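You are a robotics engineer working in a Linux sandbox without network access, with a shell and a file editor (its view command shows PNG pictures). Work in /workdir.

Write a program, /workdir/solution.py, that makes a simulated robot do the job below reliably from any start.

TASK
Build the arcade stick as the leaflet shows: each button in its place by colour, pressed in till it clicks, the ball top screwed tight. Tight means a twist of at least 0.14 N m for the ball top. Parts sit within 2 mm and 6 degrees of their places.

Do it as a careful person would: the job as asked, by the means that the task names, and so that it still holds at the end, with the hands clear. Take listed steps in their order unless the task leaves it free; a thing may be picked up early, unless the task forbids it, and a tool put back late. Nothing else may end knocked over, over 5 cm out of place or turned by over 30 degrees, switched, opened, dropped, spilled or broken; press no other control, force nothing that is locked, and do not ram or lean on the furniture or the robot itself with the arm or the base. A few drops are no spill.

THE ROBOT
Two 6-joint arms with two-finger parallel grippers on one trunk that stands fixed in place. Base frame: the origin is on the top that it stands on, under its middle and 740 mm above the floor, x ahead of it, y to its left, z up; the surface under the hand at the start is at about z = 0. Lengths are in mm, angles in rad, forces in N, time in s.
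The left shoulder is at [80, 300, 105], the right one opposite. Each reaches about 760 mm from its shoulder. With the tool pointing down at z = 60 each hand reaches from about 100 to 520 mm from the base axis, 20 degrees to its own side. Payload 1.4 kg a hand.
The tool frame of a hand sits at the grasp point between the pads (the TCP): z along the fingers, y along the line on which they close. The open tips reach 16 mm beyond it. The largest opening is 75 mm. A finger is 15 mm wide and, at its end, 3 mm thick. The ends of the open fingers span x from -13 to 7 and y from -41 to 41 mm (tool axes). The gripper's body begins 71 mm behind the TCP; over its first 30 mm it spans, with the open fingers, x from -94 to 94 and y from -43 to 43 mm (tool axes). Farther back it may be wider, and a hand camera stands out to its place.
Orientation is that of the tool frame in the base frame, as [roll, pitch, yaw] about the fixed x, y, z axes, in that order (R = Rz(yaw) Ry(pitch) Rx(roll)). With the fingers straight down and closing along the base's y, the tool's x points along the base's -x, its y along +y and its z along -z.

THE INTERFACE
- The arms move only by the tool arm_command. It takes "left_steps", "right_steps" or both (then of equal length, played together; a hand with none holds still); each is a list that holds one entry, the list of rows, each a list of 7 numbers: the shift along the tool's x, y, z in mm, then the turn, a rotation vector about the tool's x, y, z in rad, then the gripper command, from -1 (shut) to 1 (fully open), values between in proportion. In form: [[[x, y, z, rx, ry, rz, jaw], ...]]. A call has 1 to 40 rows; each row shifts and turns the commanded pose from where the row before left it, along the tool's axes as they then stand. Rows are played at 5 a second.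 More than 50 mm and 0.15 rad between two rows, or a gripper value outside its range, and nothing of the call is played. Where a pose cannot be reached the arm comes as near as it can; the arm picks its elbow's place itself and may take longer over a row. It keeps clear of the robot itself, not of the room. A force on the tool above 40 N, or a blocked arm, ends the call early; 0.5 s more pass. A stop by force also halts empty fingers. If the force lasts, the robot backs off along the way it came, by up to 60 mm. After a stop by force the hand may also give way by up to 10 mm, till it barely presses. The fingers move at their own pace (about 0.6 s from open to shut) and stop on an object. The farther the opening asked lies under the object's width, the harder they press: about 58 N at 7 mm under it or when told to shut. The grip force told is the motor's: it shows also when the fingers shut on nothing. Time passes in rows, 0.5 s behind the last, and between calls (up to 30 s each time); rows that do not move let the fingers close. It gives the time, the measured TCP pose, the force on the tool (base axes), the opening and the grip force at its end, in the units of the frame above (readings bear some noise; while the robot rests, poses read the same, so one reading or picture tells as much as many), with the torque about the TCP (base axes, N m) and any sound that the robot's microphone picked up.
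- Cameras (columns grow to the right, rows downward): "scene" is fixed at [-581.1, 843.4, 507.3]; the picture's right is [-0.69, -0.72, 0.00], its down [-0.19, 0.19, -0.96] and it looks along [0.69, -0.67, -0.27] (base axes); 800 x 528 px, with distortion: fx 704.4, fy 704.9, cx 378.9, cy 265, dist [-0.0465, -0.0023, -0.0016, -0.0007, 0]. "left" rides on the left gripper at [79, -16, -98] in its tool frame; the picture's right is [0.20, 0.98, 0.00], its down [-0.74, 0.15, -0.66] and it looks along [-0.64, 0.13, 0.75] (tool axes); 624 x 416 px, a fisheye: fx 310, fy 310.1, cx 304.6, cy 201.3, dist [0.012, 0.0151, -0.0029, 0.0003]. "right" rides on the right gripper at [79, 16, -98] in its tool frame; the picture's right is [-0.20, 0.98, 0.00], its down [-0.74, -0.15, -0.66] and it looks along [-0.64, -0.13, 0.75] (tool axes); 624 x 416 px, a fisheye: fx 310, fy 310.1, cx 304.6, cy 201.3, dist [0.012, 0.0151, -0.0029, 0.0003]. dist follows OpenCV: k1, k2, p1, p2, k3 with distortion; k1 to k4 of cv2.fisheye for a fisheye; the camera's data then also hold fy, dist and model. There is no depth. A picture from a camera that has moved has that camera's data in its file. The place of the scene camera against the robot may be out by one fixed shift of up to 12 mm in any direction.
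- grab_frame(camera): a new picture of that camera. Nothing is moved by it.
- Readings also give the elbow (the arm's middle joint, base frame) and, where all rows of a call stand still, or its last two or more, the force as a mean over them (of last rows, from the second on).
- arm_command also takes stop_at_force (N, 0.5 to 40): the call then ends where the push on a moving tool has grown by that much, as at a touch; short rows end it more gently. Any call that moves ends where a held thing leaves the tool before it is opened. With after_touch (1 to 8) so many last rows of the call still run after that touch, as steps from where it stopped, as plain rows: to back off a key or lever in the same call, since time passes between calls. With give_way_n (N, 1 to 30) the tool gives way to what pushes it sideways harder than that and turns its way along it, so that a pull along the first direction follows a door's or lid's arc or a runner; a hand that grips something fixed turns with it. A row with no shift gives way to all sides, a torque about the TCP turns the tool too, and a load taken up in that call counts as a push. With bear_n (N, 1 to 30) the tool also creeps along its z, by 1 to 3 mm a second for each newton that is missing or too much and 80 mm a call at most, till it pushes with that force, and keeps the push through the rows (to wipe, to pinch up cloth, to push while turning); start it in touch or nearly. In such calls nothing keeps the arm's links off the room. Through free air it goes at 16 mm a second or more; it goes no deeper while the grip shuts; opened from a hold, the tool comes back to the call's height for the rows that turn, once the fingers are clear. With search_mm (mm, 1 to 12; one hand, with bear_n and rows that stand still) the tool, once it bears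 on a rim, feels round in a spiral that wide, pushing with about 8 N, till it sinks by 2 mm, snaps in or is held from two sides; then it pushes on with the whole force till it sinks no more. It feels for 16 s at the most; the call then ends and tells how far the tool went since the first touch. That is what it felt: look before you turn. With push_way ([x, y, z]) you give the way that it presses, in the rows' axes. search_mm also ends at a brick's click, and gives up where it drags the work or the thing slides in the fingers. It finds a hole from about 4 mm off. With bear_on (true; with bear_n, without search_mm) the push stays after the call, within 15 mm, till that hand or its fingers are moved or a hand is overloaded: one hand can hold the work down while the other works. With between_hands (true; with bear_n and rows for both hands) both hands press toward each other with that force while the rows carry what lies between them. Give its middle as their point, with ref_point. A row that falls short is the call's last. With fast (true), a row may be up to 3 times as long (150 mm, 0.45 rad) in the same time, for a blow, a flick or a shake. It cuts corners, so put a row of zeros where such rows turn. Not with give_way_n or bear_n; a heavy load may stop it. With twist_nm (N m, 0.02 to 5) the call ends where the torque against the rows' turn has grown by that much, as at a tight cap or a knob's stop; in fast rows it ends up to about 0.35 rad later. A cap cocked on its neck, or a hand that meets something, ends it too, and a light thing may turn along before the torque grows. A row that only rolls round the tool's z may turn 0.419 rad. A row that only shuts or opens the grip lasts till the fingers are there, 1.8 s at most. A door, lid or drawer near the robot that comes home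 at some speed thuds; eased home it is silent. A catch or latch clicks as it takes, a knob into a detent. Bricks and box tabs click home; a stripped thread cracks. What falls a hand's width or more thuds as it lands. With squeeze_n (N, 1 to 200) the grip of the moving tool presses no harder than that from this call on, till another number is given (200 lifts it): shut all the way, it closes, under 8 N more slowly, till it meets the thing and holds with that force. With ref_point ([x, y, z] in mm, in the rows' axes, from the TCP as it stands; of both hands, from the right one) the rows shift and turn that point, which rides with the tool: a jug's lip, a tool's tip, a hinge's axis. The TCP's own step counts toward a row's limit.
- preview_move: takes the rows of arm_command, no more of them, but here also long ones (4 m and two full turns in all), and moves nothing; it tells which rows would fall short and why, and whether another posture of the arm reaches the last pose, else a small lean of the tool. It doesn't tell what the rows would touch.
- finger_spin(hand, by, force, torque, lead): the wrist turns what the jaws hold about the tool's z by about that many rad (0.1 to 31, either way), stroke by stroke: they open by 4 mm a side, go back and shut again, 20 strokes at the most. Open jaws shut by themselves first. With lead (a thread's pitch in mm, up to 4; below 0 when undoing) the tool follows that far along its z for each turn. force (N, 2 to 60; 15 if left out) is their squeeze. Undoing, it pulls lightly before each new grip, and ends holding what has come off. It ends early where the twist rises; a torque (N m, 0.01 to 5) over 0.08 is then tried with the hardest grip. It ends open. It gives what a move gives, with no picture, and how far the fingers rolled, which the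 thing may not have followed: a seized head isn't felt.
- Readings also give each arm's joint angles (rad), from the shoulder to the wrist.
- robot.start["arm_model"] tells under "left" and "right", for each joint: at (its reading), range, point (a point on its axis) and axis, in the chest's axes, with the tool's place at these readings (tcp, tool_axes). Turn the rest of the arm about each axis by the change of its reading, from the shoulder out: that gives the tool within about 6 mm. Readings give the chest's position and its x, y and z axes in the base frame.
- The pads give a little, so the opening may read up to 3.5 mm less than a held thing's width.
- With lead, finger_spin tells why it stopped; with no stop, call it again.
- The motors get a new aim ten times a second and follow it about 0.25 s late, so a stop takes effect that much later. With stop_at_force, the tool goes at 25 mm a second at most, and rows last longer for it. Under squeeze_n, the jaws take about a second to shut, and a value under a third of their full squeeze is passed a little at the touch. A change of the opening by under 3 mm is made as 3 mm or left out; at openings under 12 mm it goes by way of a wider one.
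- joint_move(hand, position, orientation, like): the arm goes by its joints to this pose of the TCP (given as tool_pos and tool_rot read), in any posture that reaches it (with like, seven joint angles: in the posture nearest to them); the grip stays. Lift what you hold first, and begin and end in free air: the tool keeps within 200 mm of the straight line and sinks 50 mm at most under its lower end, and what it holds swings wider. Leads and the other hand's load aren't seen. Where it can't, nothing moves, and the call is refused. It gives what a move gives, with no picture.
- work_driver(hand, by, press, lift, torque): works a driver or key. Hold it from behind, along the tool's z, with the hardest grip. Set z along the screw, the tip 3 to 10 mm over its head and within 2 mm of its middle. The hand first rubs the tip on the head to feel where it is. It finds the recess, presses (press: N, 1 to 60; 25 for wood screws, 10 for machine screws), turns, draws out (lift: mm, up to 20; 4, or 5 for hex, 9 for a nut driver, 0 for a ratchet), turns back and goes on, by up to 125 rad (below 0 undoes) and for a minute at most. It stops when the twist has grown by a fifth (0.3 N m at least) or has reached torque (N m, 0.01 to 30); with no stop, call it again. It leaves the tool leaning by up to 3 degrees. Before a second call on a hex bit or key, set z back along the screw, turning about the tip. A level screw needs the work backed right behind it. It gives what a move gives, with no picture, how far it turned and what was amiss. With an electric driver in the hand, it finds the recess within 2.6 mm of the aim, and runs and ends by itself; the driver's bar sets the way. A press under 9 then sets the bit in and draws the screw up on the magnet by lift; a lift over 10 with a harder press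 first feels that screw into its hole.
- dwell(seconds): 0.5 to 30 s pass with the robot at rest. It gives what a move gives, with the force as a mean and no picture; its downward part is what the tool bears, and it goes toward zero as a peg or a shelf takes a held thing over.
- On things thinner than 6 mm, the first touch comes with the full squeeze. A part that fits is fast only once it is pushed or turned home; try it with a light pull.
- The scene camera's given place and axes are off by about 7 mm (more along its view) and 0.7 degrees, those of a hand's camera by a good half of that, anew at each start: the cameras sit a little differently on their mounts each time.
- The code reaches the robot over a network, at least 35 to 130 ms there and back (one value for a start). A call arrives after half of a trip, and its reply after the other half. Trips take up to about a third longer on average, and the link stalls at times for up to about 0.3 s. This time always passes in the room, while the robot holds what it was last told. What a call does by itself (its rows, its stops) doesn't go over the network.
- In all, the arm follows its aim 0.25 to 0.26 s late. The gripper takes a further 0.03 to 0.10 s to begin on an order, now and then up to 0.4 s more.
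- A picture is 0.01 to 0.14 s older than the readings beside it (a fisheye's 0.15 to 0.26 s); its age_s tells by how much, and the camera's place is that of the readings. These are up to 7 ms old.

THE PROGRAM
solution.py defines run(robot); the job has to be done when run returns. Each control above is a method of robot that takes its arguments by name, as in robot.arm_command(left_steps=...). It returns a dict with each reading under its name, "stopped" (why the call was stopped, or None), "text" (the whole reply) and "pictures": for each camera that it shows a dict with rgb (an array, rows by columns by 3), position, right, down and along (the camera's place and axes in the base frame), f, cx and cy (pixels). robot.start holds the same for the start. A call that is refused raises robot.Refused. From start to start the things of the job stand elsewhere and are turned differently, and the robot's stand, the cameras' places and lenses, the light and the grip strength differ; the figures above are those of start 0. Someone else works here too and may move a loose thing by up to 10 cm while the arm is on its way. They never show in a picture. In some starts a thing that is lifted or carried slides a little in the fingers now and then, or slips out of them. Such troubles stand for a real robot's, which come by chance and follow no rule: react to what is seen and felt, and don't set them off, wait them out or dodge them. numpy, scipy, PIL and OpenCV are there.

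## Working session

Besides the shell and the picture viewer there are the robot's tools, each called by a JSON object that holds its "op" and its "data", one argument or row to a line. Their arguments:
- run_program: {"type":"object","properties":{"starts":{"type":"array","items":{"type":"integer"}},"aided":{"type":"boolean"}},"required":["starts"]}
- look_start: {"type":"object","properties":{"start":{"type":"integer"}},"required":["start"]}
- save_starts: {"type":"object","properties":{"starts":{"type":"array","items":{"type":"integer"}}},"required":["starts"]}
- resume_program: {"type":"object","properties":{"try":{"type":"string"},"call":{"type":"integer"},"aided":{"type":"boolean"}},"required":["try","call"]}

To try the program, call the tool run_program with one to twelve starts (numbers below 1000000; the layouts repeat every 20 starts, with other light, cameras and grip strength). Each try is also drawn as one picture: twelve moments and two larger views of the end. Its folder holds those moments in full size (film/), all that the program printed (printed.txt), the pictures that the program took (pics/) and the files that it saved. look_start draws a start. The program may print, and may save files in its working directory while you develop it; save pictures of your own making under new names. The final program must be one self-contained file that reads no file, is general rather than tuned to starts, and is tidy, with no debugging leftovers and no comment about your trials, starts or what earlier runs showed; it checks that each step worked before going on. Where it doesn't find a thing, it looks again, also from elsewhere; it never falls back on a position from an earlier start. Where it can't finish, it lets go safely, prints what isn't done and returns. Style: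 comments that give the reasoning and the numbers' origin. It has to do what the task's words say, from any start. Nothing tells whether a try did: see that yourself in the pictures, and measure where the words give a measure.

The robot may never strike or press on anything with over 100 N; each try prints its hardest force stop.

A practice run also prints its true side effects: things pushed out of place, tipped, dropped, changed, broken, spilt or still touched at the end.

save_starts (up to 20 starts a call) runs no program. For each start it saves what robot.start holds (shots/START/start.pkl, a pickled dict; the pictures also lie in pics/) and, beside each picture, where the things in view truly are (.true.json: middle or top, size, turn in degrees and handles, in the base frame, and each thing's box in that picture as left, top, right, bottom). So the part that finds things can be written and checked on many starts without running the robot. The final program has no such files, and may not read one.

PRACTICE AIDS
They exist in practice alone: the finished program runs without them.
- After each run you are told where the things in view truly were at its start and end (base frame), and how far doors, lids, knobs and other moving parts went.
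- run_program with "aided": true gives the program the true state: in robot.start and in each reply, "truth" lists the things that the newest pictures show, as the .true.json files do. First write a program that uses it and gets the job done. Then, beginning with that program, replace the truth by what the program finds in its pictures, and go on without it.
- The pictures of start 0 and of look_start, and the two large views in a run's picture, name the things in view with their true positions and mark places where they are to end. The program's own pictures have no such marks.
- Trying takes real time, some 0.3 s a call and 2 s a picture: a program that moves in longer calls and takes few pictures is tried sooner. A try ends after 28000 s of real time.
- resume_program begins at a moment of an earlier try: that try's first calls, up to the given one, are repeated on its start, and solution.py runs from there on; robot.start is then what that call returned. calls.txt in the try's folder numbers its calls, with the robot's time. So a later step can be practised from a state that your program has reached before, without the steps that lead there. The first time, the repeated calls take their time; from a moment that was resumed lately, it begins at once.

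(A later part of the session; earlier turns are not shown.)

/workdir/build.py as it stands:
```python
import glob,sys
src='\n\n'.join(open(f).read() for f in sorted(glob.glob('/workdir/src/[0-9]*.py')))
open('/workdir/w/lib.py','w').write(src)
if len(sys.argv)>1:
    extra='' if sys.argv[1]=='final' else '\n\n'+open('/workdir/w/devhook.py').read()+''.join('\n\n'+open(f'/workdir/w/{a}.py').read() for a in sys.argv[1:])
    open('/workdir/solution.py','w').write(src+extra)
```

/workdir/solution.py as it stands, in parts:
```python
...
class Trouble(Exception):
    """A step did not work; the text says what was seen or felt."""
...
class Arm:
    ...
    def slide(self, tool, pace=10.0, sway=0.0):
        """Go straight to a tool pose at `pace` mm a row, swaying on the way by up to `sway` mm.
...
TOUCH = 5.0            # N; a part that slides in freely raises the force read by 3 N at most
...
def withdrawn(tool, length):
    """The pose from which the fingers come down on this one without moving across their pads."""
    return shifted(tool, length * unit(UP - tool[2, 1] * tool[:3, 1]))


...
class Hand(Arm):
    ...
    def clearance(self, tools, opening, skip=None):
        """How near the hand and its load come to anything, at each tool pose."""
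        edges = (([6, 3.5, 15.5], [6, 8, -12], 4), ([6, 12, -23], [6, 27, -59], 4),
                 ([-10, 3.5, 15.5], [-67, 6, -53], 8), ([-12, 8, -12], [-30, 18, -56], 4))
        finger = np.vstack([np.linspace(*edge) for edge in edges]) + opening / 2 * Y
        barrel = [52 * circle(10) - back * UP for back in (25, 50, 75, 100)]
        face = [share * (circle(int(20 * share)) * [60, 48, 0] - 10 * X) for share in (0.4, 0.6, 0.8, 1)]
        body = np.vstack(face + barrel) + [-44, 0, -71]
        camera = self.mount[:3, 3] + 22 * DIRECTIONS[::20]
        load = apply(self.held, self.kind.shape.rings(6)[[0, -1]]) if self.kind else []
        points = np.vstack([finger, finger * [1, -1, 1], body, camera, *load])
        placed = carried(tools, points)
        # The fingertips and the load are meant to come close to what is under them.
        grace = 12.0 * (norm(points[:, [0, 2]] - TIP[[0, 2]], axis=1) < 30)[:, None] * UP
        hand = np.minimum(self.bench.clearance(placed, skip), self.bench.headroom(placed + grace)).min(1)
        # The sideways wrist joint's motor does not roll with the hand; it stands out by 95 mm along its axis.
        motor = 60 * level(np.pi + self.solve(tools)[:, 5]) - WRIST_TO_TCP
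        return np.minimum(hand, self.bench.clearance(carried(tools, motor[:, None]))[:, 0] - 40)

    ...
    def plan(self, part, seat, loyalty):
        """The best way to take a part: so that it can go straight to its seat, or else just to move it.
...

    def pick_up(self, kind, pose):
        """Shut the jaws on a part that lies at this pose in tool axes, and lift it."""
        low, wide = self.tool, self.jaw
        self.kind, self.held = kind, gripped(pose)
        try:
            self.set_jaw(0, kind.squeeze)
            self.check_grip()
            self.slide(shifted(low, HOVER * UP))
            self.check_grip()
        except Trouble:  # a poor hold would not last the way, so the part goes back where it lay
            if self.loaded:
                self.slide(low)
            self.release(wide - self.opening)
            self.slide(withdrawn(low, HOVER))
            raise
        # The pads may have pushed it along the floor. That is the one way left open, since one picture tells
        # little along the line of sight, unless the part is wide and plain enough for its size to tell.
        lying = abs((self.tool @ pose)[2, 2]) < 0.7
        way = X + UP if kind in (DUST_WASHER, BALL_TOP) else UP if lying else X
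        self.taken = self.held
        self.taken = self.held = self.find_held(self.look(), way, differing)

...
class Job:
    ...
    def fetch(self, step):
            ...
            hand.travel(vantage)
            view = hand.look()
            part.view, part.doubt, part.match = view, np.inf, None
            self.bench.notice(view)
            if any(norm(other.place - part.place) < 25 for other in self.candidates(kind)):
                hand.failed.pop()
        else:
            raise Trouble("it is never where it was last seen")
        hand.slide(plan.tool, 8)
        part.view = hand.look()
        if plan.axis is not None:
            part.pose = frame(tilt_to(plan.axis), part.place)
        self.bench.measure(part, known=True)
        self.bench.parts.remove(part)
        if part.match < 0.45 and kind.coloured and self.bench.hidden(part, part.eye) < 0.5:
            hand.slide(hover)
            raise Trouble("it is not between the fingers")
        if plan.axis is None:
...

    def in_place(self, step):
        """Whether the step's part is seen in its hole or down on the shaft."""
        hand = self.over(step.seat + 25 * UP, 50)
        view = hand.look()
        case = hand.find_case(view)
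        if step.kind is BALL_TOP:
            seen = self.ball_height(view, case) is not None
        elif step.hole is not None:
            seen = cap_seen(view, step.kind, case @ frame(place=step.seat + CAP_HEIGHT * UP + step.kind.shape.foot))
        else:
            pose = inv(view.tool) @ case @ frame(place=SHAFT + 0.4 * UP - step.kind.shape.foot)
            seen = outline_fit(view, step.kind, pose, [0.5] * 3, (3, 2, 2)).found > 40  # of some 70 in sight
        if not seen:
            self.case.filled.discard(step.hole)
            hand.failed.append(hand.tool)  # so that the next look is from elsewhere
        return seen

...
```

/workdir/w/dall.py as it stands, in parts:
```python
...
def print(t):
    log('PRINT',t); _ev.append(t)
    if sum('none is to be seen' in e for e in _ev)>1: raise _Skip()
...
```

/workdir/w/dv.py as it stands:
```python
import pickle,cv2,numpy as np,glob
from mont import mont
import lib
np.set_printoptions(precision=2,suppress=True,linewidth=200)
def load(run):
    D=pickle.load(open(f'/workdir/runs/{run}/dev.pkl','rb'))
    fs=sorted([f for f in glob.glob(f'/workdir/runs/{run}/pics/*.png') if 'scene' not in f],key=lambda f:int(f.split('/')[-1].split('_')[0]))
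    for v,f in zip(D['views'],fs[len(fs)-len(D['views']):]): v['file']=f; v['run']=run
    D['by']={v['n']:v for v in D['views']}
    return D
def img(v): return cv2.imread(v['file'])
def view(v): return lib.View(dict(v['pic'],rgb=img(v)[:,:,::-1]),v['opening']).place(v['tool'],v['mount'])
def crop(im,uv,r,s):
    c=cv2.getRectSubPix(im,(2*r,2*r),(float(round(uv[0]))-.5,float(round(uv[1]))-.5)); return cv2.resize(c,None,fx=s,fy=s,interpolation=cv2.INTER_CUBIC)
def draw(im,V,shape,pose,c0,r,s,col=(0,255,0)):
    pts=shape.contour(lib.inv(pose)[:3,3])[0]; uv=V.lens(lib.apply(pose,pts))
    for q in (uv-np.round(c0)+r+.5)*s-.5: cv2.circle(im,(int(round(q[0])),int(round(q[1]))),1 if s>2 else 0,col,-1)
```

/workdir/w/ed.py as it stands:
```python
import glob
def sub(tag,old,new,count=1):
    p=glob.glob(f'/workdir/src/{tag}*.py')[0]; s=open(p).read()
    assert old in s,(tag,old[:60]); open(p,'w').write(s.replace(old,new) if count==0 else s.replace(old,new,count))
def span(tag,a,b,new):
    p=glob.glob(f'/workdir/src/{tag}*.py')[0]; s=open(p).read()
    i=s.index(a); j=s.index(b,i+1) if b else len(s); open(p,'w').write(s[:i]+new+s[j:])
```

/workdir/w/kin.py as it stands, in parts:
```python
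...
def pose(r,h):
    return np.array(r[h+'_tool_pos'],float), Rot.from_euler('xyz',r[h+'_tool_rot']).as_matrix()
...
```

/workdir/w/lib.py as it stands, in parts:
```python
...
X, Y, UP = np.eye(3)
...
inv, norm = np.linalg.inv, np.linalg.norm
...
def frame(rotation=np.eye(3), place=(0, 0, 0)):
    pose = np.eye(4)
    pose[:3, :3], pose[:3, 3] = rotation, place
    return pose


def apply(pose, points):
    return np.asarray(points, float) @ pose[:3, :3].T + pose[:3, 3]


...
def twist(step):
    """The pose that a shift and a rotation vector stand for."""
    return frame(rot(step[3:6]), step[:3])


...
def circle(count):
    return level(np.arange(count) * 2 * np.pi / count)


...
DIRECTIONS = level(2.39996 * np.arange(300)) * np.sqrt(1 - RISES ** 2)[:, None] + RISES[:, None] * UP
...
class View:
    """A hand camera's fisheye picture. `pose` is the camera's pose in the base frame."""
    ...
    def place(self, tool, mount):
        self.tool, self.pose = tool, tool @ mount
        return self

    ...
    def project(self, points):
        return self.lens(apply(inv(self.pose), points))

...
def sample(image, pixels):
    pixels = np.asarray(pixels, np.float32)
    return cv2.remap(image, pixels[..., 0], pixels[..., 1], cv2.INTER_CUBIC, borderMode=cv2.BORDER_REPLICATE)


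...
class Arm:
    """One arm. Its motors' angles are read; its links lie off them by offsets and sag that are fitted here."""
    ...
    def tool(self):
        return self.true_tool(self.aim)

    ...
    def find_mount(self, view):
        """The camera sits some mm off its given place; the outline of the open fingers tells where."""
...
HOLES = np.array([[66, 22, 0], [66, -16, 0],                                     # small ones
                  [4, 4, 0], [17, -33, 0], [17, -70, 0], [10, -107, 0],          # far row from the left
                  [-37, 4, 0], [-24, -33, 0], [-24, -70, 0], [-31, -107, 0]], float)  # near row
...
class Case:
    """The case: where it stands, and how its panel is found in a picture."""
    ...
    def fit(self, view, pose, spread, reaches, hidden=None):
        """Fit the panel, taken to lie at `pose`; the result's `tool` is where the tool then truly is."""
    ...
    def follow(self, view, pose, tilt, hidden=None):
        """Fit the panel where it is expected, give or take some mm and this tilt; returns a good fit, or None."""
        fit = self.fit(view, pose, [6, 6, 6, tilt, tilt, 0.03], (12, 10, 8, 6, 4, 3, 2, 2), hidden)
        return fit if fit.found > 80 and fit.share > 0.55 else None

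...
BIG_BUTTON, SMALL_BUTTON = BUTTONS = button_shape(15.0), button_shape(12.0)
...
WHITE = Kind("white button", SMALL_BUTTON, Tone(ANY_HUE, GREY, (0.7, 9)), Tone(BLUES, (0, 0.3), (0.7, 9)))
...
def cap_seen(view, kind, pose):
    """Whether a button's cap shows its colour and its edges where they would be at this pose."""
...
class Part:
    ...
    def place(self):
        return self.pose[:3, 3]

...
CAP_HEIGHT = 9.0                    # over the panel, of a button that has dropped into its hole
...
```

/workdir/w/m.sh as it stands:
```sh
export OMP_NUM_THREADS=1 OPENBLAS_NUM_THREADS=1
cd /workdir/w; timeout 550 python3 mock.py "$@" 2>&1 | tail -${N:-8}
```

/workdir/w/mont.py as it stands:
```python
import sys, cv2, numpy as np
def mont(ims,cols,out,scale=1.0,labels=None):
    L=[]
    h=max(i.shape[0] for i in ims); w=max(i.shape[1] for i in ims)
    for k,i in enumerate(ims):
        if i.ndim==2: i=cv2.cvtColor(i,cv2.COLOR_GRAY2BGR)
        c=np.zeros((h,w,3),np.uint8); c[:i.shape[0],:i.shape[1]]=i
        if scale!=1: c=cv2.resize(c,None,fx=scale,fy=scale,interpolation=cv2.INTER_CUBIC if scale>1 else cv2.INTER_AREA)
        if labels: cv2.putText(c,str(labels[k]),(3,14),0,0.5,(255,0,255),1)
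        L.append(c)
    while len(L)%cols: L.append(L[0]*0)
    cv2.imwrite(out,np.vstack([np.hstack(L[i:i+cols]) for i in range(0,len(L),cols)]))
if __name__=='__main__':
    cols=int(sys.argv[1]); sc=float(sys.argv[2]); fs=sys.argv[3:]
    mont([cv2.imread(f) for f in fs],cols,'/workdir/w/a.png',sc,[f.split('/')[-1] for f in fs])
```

View /workdir/w/o.png

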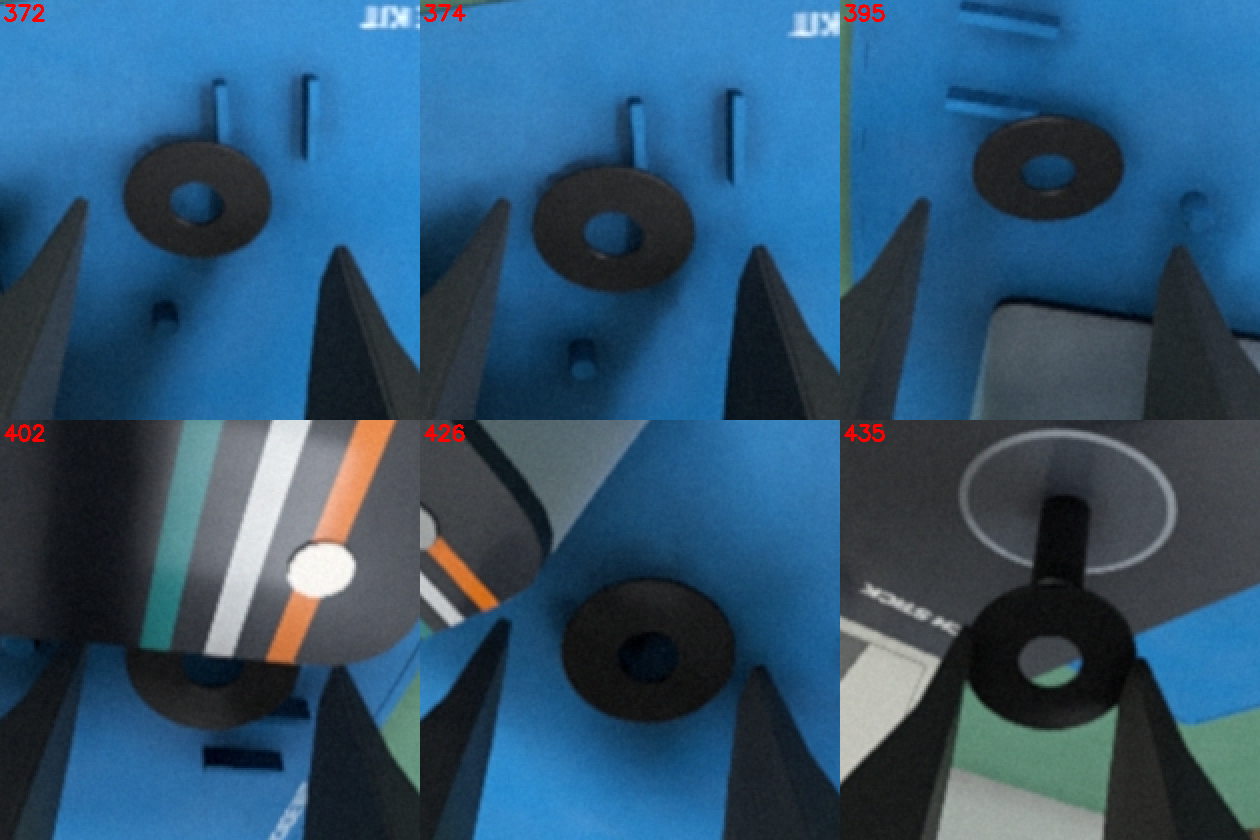

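```bash
cd /workdir/w; python3 - <<'E'
import glob,json,numpy as np,cv2
from lib import *
np.set_printoptions(precision=2,suppress=True)
run='027_start202'
calls=[l.split() for l in open(f'/workdir/runs/{run}/calls.txt') if 'grab_frame' in l]
fs=sorted([f for f in glob.glob(f'/workdir/runs/{run}/pics/*.png') if 'scene' not in f],key=lambda f:int(f.split('/')[-1].split('_')[0]))
j0=json.load(open(f'/workdir/runs/{run}/pics/000_left.json'))
fs=dict(zip([int(c[0]) for c in calls],fs[len(fs)-len(calls):]))
M=frame(Rotation.from_matrix(np.array([[0.20,0.98,0],[-0.74,0.15,-0.66],[-0.64,0.13,0.75]]).T).as_matrix(),[79,-16,-98])
for n in (343,345,372,374,400,402,424,426):
    j=json.load(open(fs[n][:-3]+'json')); C=frame(Rotation.from_matrix(np.array([j['right'],j['down'],j['along']]).T).as_matrix(),j['position']); T=C@inv(M)
    print(n,T[:3,3],'x',T[:3,0],'z',T[:3,2],'shaft top in tool',apply(inv(T),[346.5,74,91]))
cv2.imwrite('o.png',np.hstack([cv2.imread(fs[372]),cv2.imread(fs[374])]))
E
```

```text
343 [244.09 204.56  53.22] x [-0.85  0.51 -0.1 ] z [ 0.08 -0.06 -0.99] shaft top in tool [-158.06  -59.3   -21.45]
345 [242.51 204.87  21.04] x [-0.85  0.52 -0.09] z [ 0.07 -0.06 -1.  ] shaft top in tool [-162.56  -58.9   -54.23]
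372 [261.99 185.32  51.9 ] x [-0.96  0.27  0.13] z [-0.1   0.1  -0.99] shaft top in tool [-105.43  -80.93  -58.3 ]
374 [260.72 187.4   30.56] x [-0.95  0.28  0.17] z [-0.14  0.12 -0.98] shaft top in tool [-102.87  -77.76  -85.11]
400 [264.4  174.14  53.15] x [-0.02 -0.99 -0.14] z [-0.09  0.14 -0.99] shaft top in tool [ 92.29 -78.88 -58.83]
402 [261.47 174.81  23.98] x [-0.03 -0.99 -0.15] z [-0.12  0.15 -0.98] shaft top in tool [ 86.75 -77.37 -91.51]
424 [285.42 177.51  57.95] x [-0.68 -0.7  -0.2 ] z [ 0.33 -0.05 -0.94] shaft top in tool [  24.13 -122.17   -5.51]
426 [291.55 172.41  28.44] x [-0.68 -0.69 -0.25] z [ 0.36 -0.02 -0.93] shaft top in tool [  14.48 -122.93  -35.99]
```

View /workdir/w/o.png

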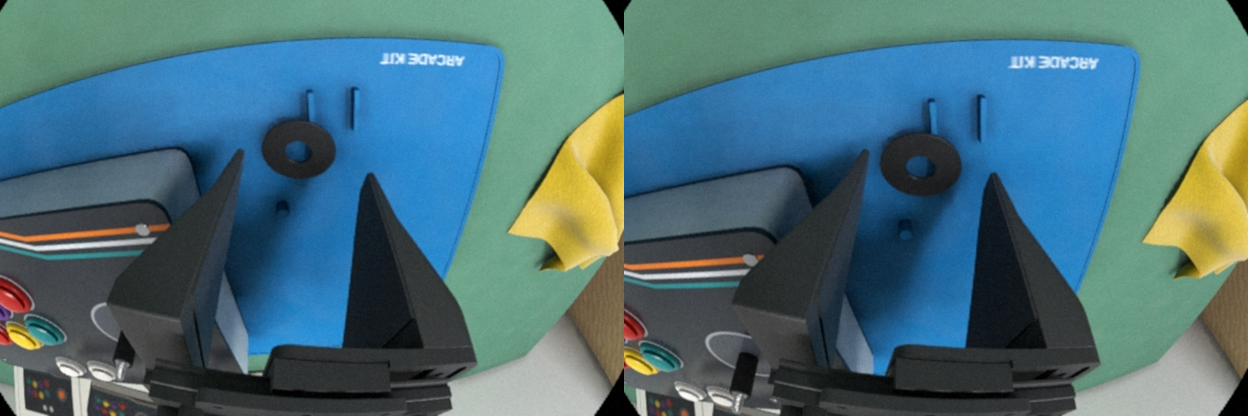

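```bash
cd /workdir/w; cat > uv.py <<'E'
import glob,json,numpy as np,cv2,types
from lib import *
np.set_printoptions(precision=2,suppress=True,linewidth=200)
def files(run):
    calls=[l.split() for l in open(f'/workdir/runs/{run}/calls.txt') if 'grab_frame' in l]
    fs=sorted([f for f in glob.glob(f'/workdir/runs/{run}/pics/*.png') if 'scene' not in f],key=lambda f:int(f.split('/')[-1].split('_')[0]))
    return dict(zip([int(c[0]) for c in calls],fs[len(fs)-len(calls):]))
def pic(f):
    j=json.load(open(f[:-3]+'json')); j['rgb']=cv2.imread(f)[:,:,::-1]
    return j,frame(Rotation.from_matrix(np.array([j['right'],j['down'],j['along']]).T).as_matrix(),j['position'])
def mount(run,h):
    s=1 if h=='left' else -1
    M=frame(Rotation.from_matrix(np.array([[s*0.20,0.98,0],[-0.74,s*0.15,-0.66],[-0.64,s*0.13,0.75]]).T).as_matrix(),[79,-16*s,-98])
    a=types.SimpleNamespace(given_mount=M,mount=M,mount_match=0); Arm.find_mount(a,View(pic(f'/workdir/runs/{run}/pics/000_{h}.png')[0],75.)); return M,a.mount
E
python3 - <<'E'
from uv import *
run='027_start202'; fs=files(run); G,M=mount(run,'left'); c=Case(); c.pose=frame(place=[350.5,-14,56]); c.filled=set(range(10))
for n in (372,374,400,402):
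    j,C=pic(fs[n]); V=View(j,52.8).place(C@inv(G),M)
    fits=[c.fit(V,c.pose@twist(np.r_[d*8,0,0,0]),[15]*3+[.08]*3,(16,12,10,10,8,6,4,3,2,2)) for d in DIRECTIONS[::20]]; f=max(fits,key=lambda f:f.found); T=f.tool
    print(n,f.found,round(f.share,2),'read',V.tool[:3,3],'true',T[:3,3],'x',T[:3,0],'z',T[:3,2],'shaft',apply(inv(T),[346.5,74,91]))
    print('   panel edge in tool',apply(inv(T),[[x,131,56] for x in (270,290,310,330,350)]).round(0).tolist())
E
```

```text
372 93 0.89 read [261.99 185.32  51.9 ] true [257.71 185.28  59.93] x [-0.96  0.25  0.11] z [-0.09  0.11 -0.99] shaft [-109.28  -81.81  -50.97]
   panel edge in tool [[-26.0, -49.0, -3.0], [-45.0, -44.0, -5.0], [-64.0, -39.0, -7.0], [-83.0, -34.0, -9.0], [-103.0, -29.0, -10.0]]
374 65 0.98 read [260.72 187.4   30.56] true [262.9  181.52  32.75] x [-0.95  0.27  0.14] z [-0.11  0.12 -0.99] shaft [-100.43  -74.62  -79.29]
   panel edge in tool [[-17.0, -44.0, -30.0], [-36.0, -39.0, -32.0], [-55.0, -33.0, -34.0], [-74.0, -28.0, -36.0], [-93.0, -22.0, -38.0]]
400 25 0.69 read [264.4  174.14  53.15] true [265.92 165.22  69.01] x [ 0.01 -0.99 -0.11] z [-0.12  0.11 -0.99] shaft [ 89.15 -75.06 -41.43]
   panel edge in tool [[36.0, -5.0, 9.0], [36.0, -25.0, 6.0], [36.0, -44.0, 4.0], [36.0, -64.0, 1.0], [36.0, -84.0, -1.0]]
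402 21 0.43 read [261.47 174.81  23.98] true [265.41 162.94  31.97] x [ 0.   -0.99 -0.15] z [-0.    0.15 -0.99] shaft [ 79.1  -80.67 -72.16]
   panel edge in tool [[28.0, -4.0, -29.0], [28.0, -24.0, -29.0], [28.0, -44.0, -29.0], [28.0, -64.0, -29.0], [28.0, -84.0, -29.0]]
```

```bash
cd /workdir/w; cat h4.py; python3 - <<'E'
from dv import *; from lib import *; import glob
out=[]
for d in sorted(glob.glob('../runs/02[456]_*')):
    run=d.split('/')[-1]; D=load(run)
    for v in D['views']:
        if 'in_place' in v['where'] and v['tag'][0]=='white button':
            V=view(v); c=Case(); c.pose=D['case']; c.filled=set(range(v['tag'][1])); f=c.follow(V,c.pose,.003)
            if not f: continue
            seat=HOLES[v['tag'][1]]; pose=f.case@frame(place=seat+CAP_HEIGHT*UP+SMALL_BUTTON.foot); top=-SMALL_BUTTON.foot
            rings=top+7*circle(24)-[[2*UP],[8*UP]]; px=V.project(apply(pose,rings))
            b=sample(V.tones[2],px); s=sample(V.tones[1],px); pan=sample(V.tones[2],V.project(apply(f.case,seat+19*circle(24)))[None])
            there=any('white' in t['name'] and norm(apply(inv(D['case']),t['centre'])-seat+7*UP)<7 for t in v['truth'])
            out.append((there,cap_seen(V,WHITE,pose),np.percentile(b,60,axis=1).min(),np.median(pan),np.median(s),run[1:3]+run[9:],v['n']))
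for t in (True,False):
    o=sorted([x for x in out if x[0]==t],key=lambda x:x[2]*(1 if t else -1)); print(t,len(o)); 
    for x in o[:7]+[x for x in o[7:] if x[1]!=t]: print('  ',x[1],'%.2f %.2f %.2f'%x[2:5],*x[5:])
E
```

```text
"""cap_seen statistics over recorded in_place views"""
from dv import *; from lib import *; import lib,glob,os
cv2.setNumThreads(1)
F=lib.Fit; last=[]
class G(F):
    def __init__(s,*a,**k): super().__init__(*a,**k); last[:]=[s]
lib.Fit=G
if not os.path.exists('/tmp/ip.pkl'):
    S=[]
    for d in sorted(glob.glob('../runs/02[34]_*')+glob.glob('../runs/018_*')):
        run=d.split('/')[-1]; D=load(run); C=Case(); C.pose=D['case']; tc=None
        for v in D['views']:
            for t in v['truth']:
                if 'case' in t['name']: tc=np.r_[t['centre'][:2],56]
            if 'in_place' in v['where'] and v['tag'][1] is not None:
                name,h=v['tag']; C.filled=set(range(h)); f=C.follow(view(v),C.pose,.003) or C.search(view(v))
                if f: S.append((run,{k:x for k,x in v.items() if k!='truth'},f.case,any(name in t['name'] and norm(t['centre']-tc-HOLES[h]+7.5*UP)<3 for t in v['truth'])))
    pickle.dump(S,open('/tmp/ip.pkl','wb'))
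R=[]
for run,v,case,true in pickle.load(open('/tmp/ip.pkl','rb')):
    name,h=v['tag']; kind=[k for k in KINDS if k.name==name][0]; V=view(v); pose=case@frame(place=HOLES[h]+9*UP+kind.shape.foot)
    s=cap_seen(V,kind,pose); px=V.project(apply(pose,-kind.shape.foot+7*circle(24)-[[2*UP],[8*UP]])); c=covered(kind.wide_mask(V),px).mean(1); b=np.median(sample(V.tones[2],px),1)
    R.append((name[:3],true,s,*c,*b,last[0].share))
    if s!=true: print(run,v['n'],name[:3],true,c,b,round(last[0].share,2))
for n in ('whi','pur','tea','red','yel'):
    for t in (True,False):
        A=np.array([r[3:] for r in R if r[0]==n and r[1]==t]); print(n,t,len(A),np.percentile(A,0 if t else 100,0),np.percentile(A,10 if t else 90,0))
True 22
   False 0.64 0.47 0.02 26186 84
   True 0.84 0.60 0.02 26186 99
   True 0.92 0.49 0.01 25166 217
   True 0.95 0.49 0.02 25161 103
   True 0.97 0.44 0.09 26176 109
   True 1.02 0.50 0.03 25160 119
   True 1.05 0.50 0.09 26175 80
False 75
   False 1.89 0.48 0.18 24151 217
   False 1.86 0.55 0.17 24151 202
   True 1.79 0.57 0.11 26171 81
   True 1.76 0.53 0.06 26170 81
   True 1.70 0.51 0.10 26178 110
   True 1.68 0.49 0.04 24152 77
   True 1.65 0.49 0.07 26174 106
   True 1.65 0.48 0.03 25168 262
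   True 1.58 0.47 0.04 26173 79
   True 1.55 0.49 0.01 26179 81
   True 1.52 0.52 0.10 25163 126
   True 1.51 0.46 0.05 26172 91
   True 1.50 0.47 0.07 26183 121
   True 1.50 0.48 0.02 24153 135
   True 1.50 0.48 0.03 25164 104
   True 1.45 0.48 0.01 24159 108
   True 1.40 0.44 0.03 25163 156
   True 1.38 0.44 0.03 24154 79
   True 1.37 0.57 0.09 25164 176
   True 1.32 0.43 0.03 26177 79
   True 1.30 0.44 0.02 25169 272
   True 1.23 0.44 0.01 25169 122
   True 1.19 0.54 0.09 26173 103
   True 1.19 0.59 0.08 26183 86
   True 1.18 0.49 0.11 26177 103
   True 1.18 0.53 0.02 26174 82
   True 1.11 0.51 0.03 26171 105
   True 1.08 0.56 0.04 26170 124
   True 1.07 0.51 0.07 24158 159
   True 1.06 0.50 0.06 24151 267
   True 1.05 0.54 0.04 24150 233
   True 1.05 0.56 0.07 26179 105
   True 1.04 0.54 0.03 24153 109
   True 1.03 0.51 0.06 24159 161
   True 0.96 0.49 0.04 26178 84
   True 0.93 0.43 0.06 24151 114
   True 0.91 0.50 0.07 24158 80
   True 0.91 0.43 0.06 24154 132
   True 0.84 0.47 0.08 25168 103
```

```bash
cd /workdir/w; cp -r ../src /tmp/src_027; cp ../solution.py /tmp/solution_027.py; cat > e_.py <<'E'
from ed import *
sub('70','([-10, 3.5, 15.5], [-67, 6, -53], 8)','([-10, 3.5, 15.5], [-67, 10, -53], 8)')
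sub('70','''    def pick_up(self, kind, pose):
''','''    def come_down(self, tool):
        """Lower the open fingers to a grasp in stages, so that one that lands on something does not press hard."""
        top, idle = self.tool, self.push
        for rest, most in ((14, 2 * TOUCH), (7, 2 * TOUCH), (0, 5 * TOUCH)):  # the tips may end on the ground
            self.slide(withdrawn(tool, rest), 8)
            if self.push - idle > most:
                self.slide(top)
                raise Trouble("the hand rests on something")

    def pick_up(self, kind, pose):
''')
sub('80','''        hand.slide(plan.tool, 8)
''','''        hand.come_down(plan.tool)
''')
sub('80','''    def in_place(self, step):
        """Whether the step's part is seen in its hole or down on the shaft."""
''','''    def in_place(self, step):
        """Whether the step's part is in its hole or down on the shaft; one look may miss it in the hand's shadow."""
        return any(self.seen_in_place(step) for _ in range(2))

    def seen_in_place(self, step):
''')
E
python3 e_.py; cd ..; python3 - <<'E'
import pickle,glob,numpy as np
# vertical force change over the descent to a grasp, in recorded runs
out=[]
for d in sorted(glob.glob('runs/02[56]_*')):
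    D=pickle.load(open(d+'/dev.pkl','rb')); C={c[0]:c for c in D['calls']}
    for v in D['views']:
        n=v['n']
        if 'fetch' in v['where'] and 'pick_up' not in v['where'] and n+1 in C and 'squeeze_n' in C[n+1][2] and n-3 in C:
            k=v['h']+'_wrist_force'; out.append((round(C[n-1][3][k][2]-C[n-3][3][k][2],1),v['tag'][0][:5],d[6:8]+d[-3:],n))
out.sort(); print(len(out),np.percentile([o[0] for o in out],[1,10,50,90]),out[-25:])
E
```

```text
481 [-1.6 -0.8  0.3  1.7] [(2.2, 'white', '25165', 289), (2.3, 'dust ', '25164', 577), (2.3, 'white', '26176', 96), (2.4, 'dust ', '25163', 1301), (2.5, 'purpl', '25163', 360), (2.5, 'yello', '25161', 457), (2.6, 'teal ', '26178', 120), (2.8, 'shaft', '25161', 539), (2.9, 'dust ', '25167', 641), (3.1, 'shaft', '26186', 341), (3.2, 'dust ', '26171', 313), (3.9, 'purpl', '25167', 450), (4.2, 'purpl', '25163', 413), (4.3, 'shaft', '25168', 680), (4.4, 'dust ', '25164', 601), (4.4, 'dust ', '26170', 375), (4.6, 'dust ', '25162', 704), (5.6, 'dust ', '26175', 355), (5.8, 'dust ', '25168', 786), (9.3, 'shaft', '26174', 305), (11.6, 'dust ', '25169', 747), (12.4, 'shaft', '26170', 353), (14.1, 'shaft', '25160', 565), (16.8, 'shaft', '25168', 740), (17.0, 'dust ', '25163', 1375)]
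```

```bash
cd /workdir; python3 build.py final; N=4 sh w/m.sh 10 lying; python3 build.py trace drop dall
```

```text
red button: the jaws stand at 0 mm; trying again
yellow button: the jaws stand at 0 mm; trying again
The arcade stick is built.
MOCK 10 undone [] sim 1259s pics 241 cpu 194s
```

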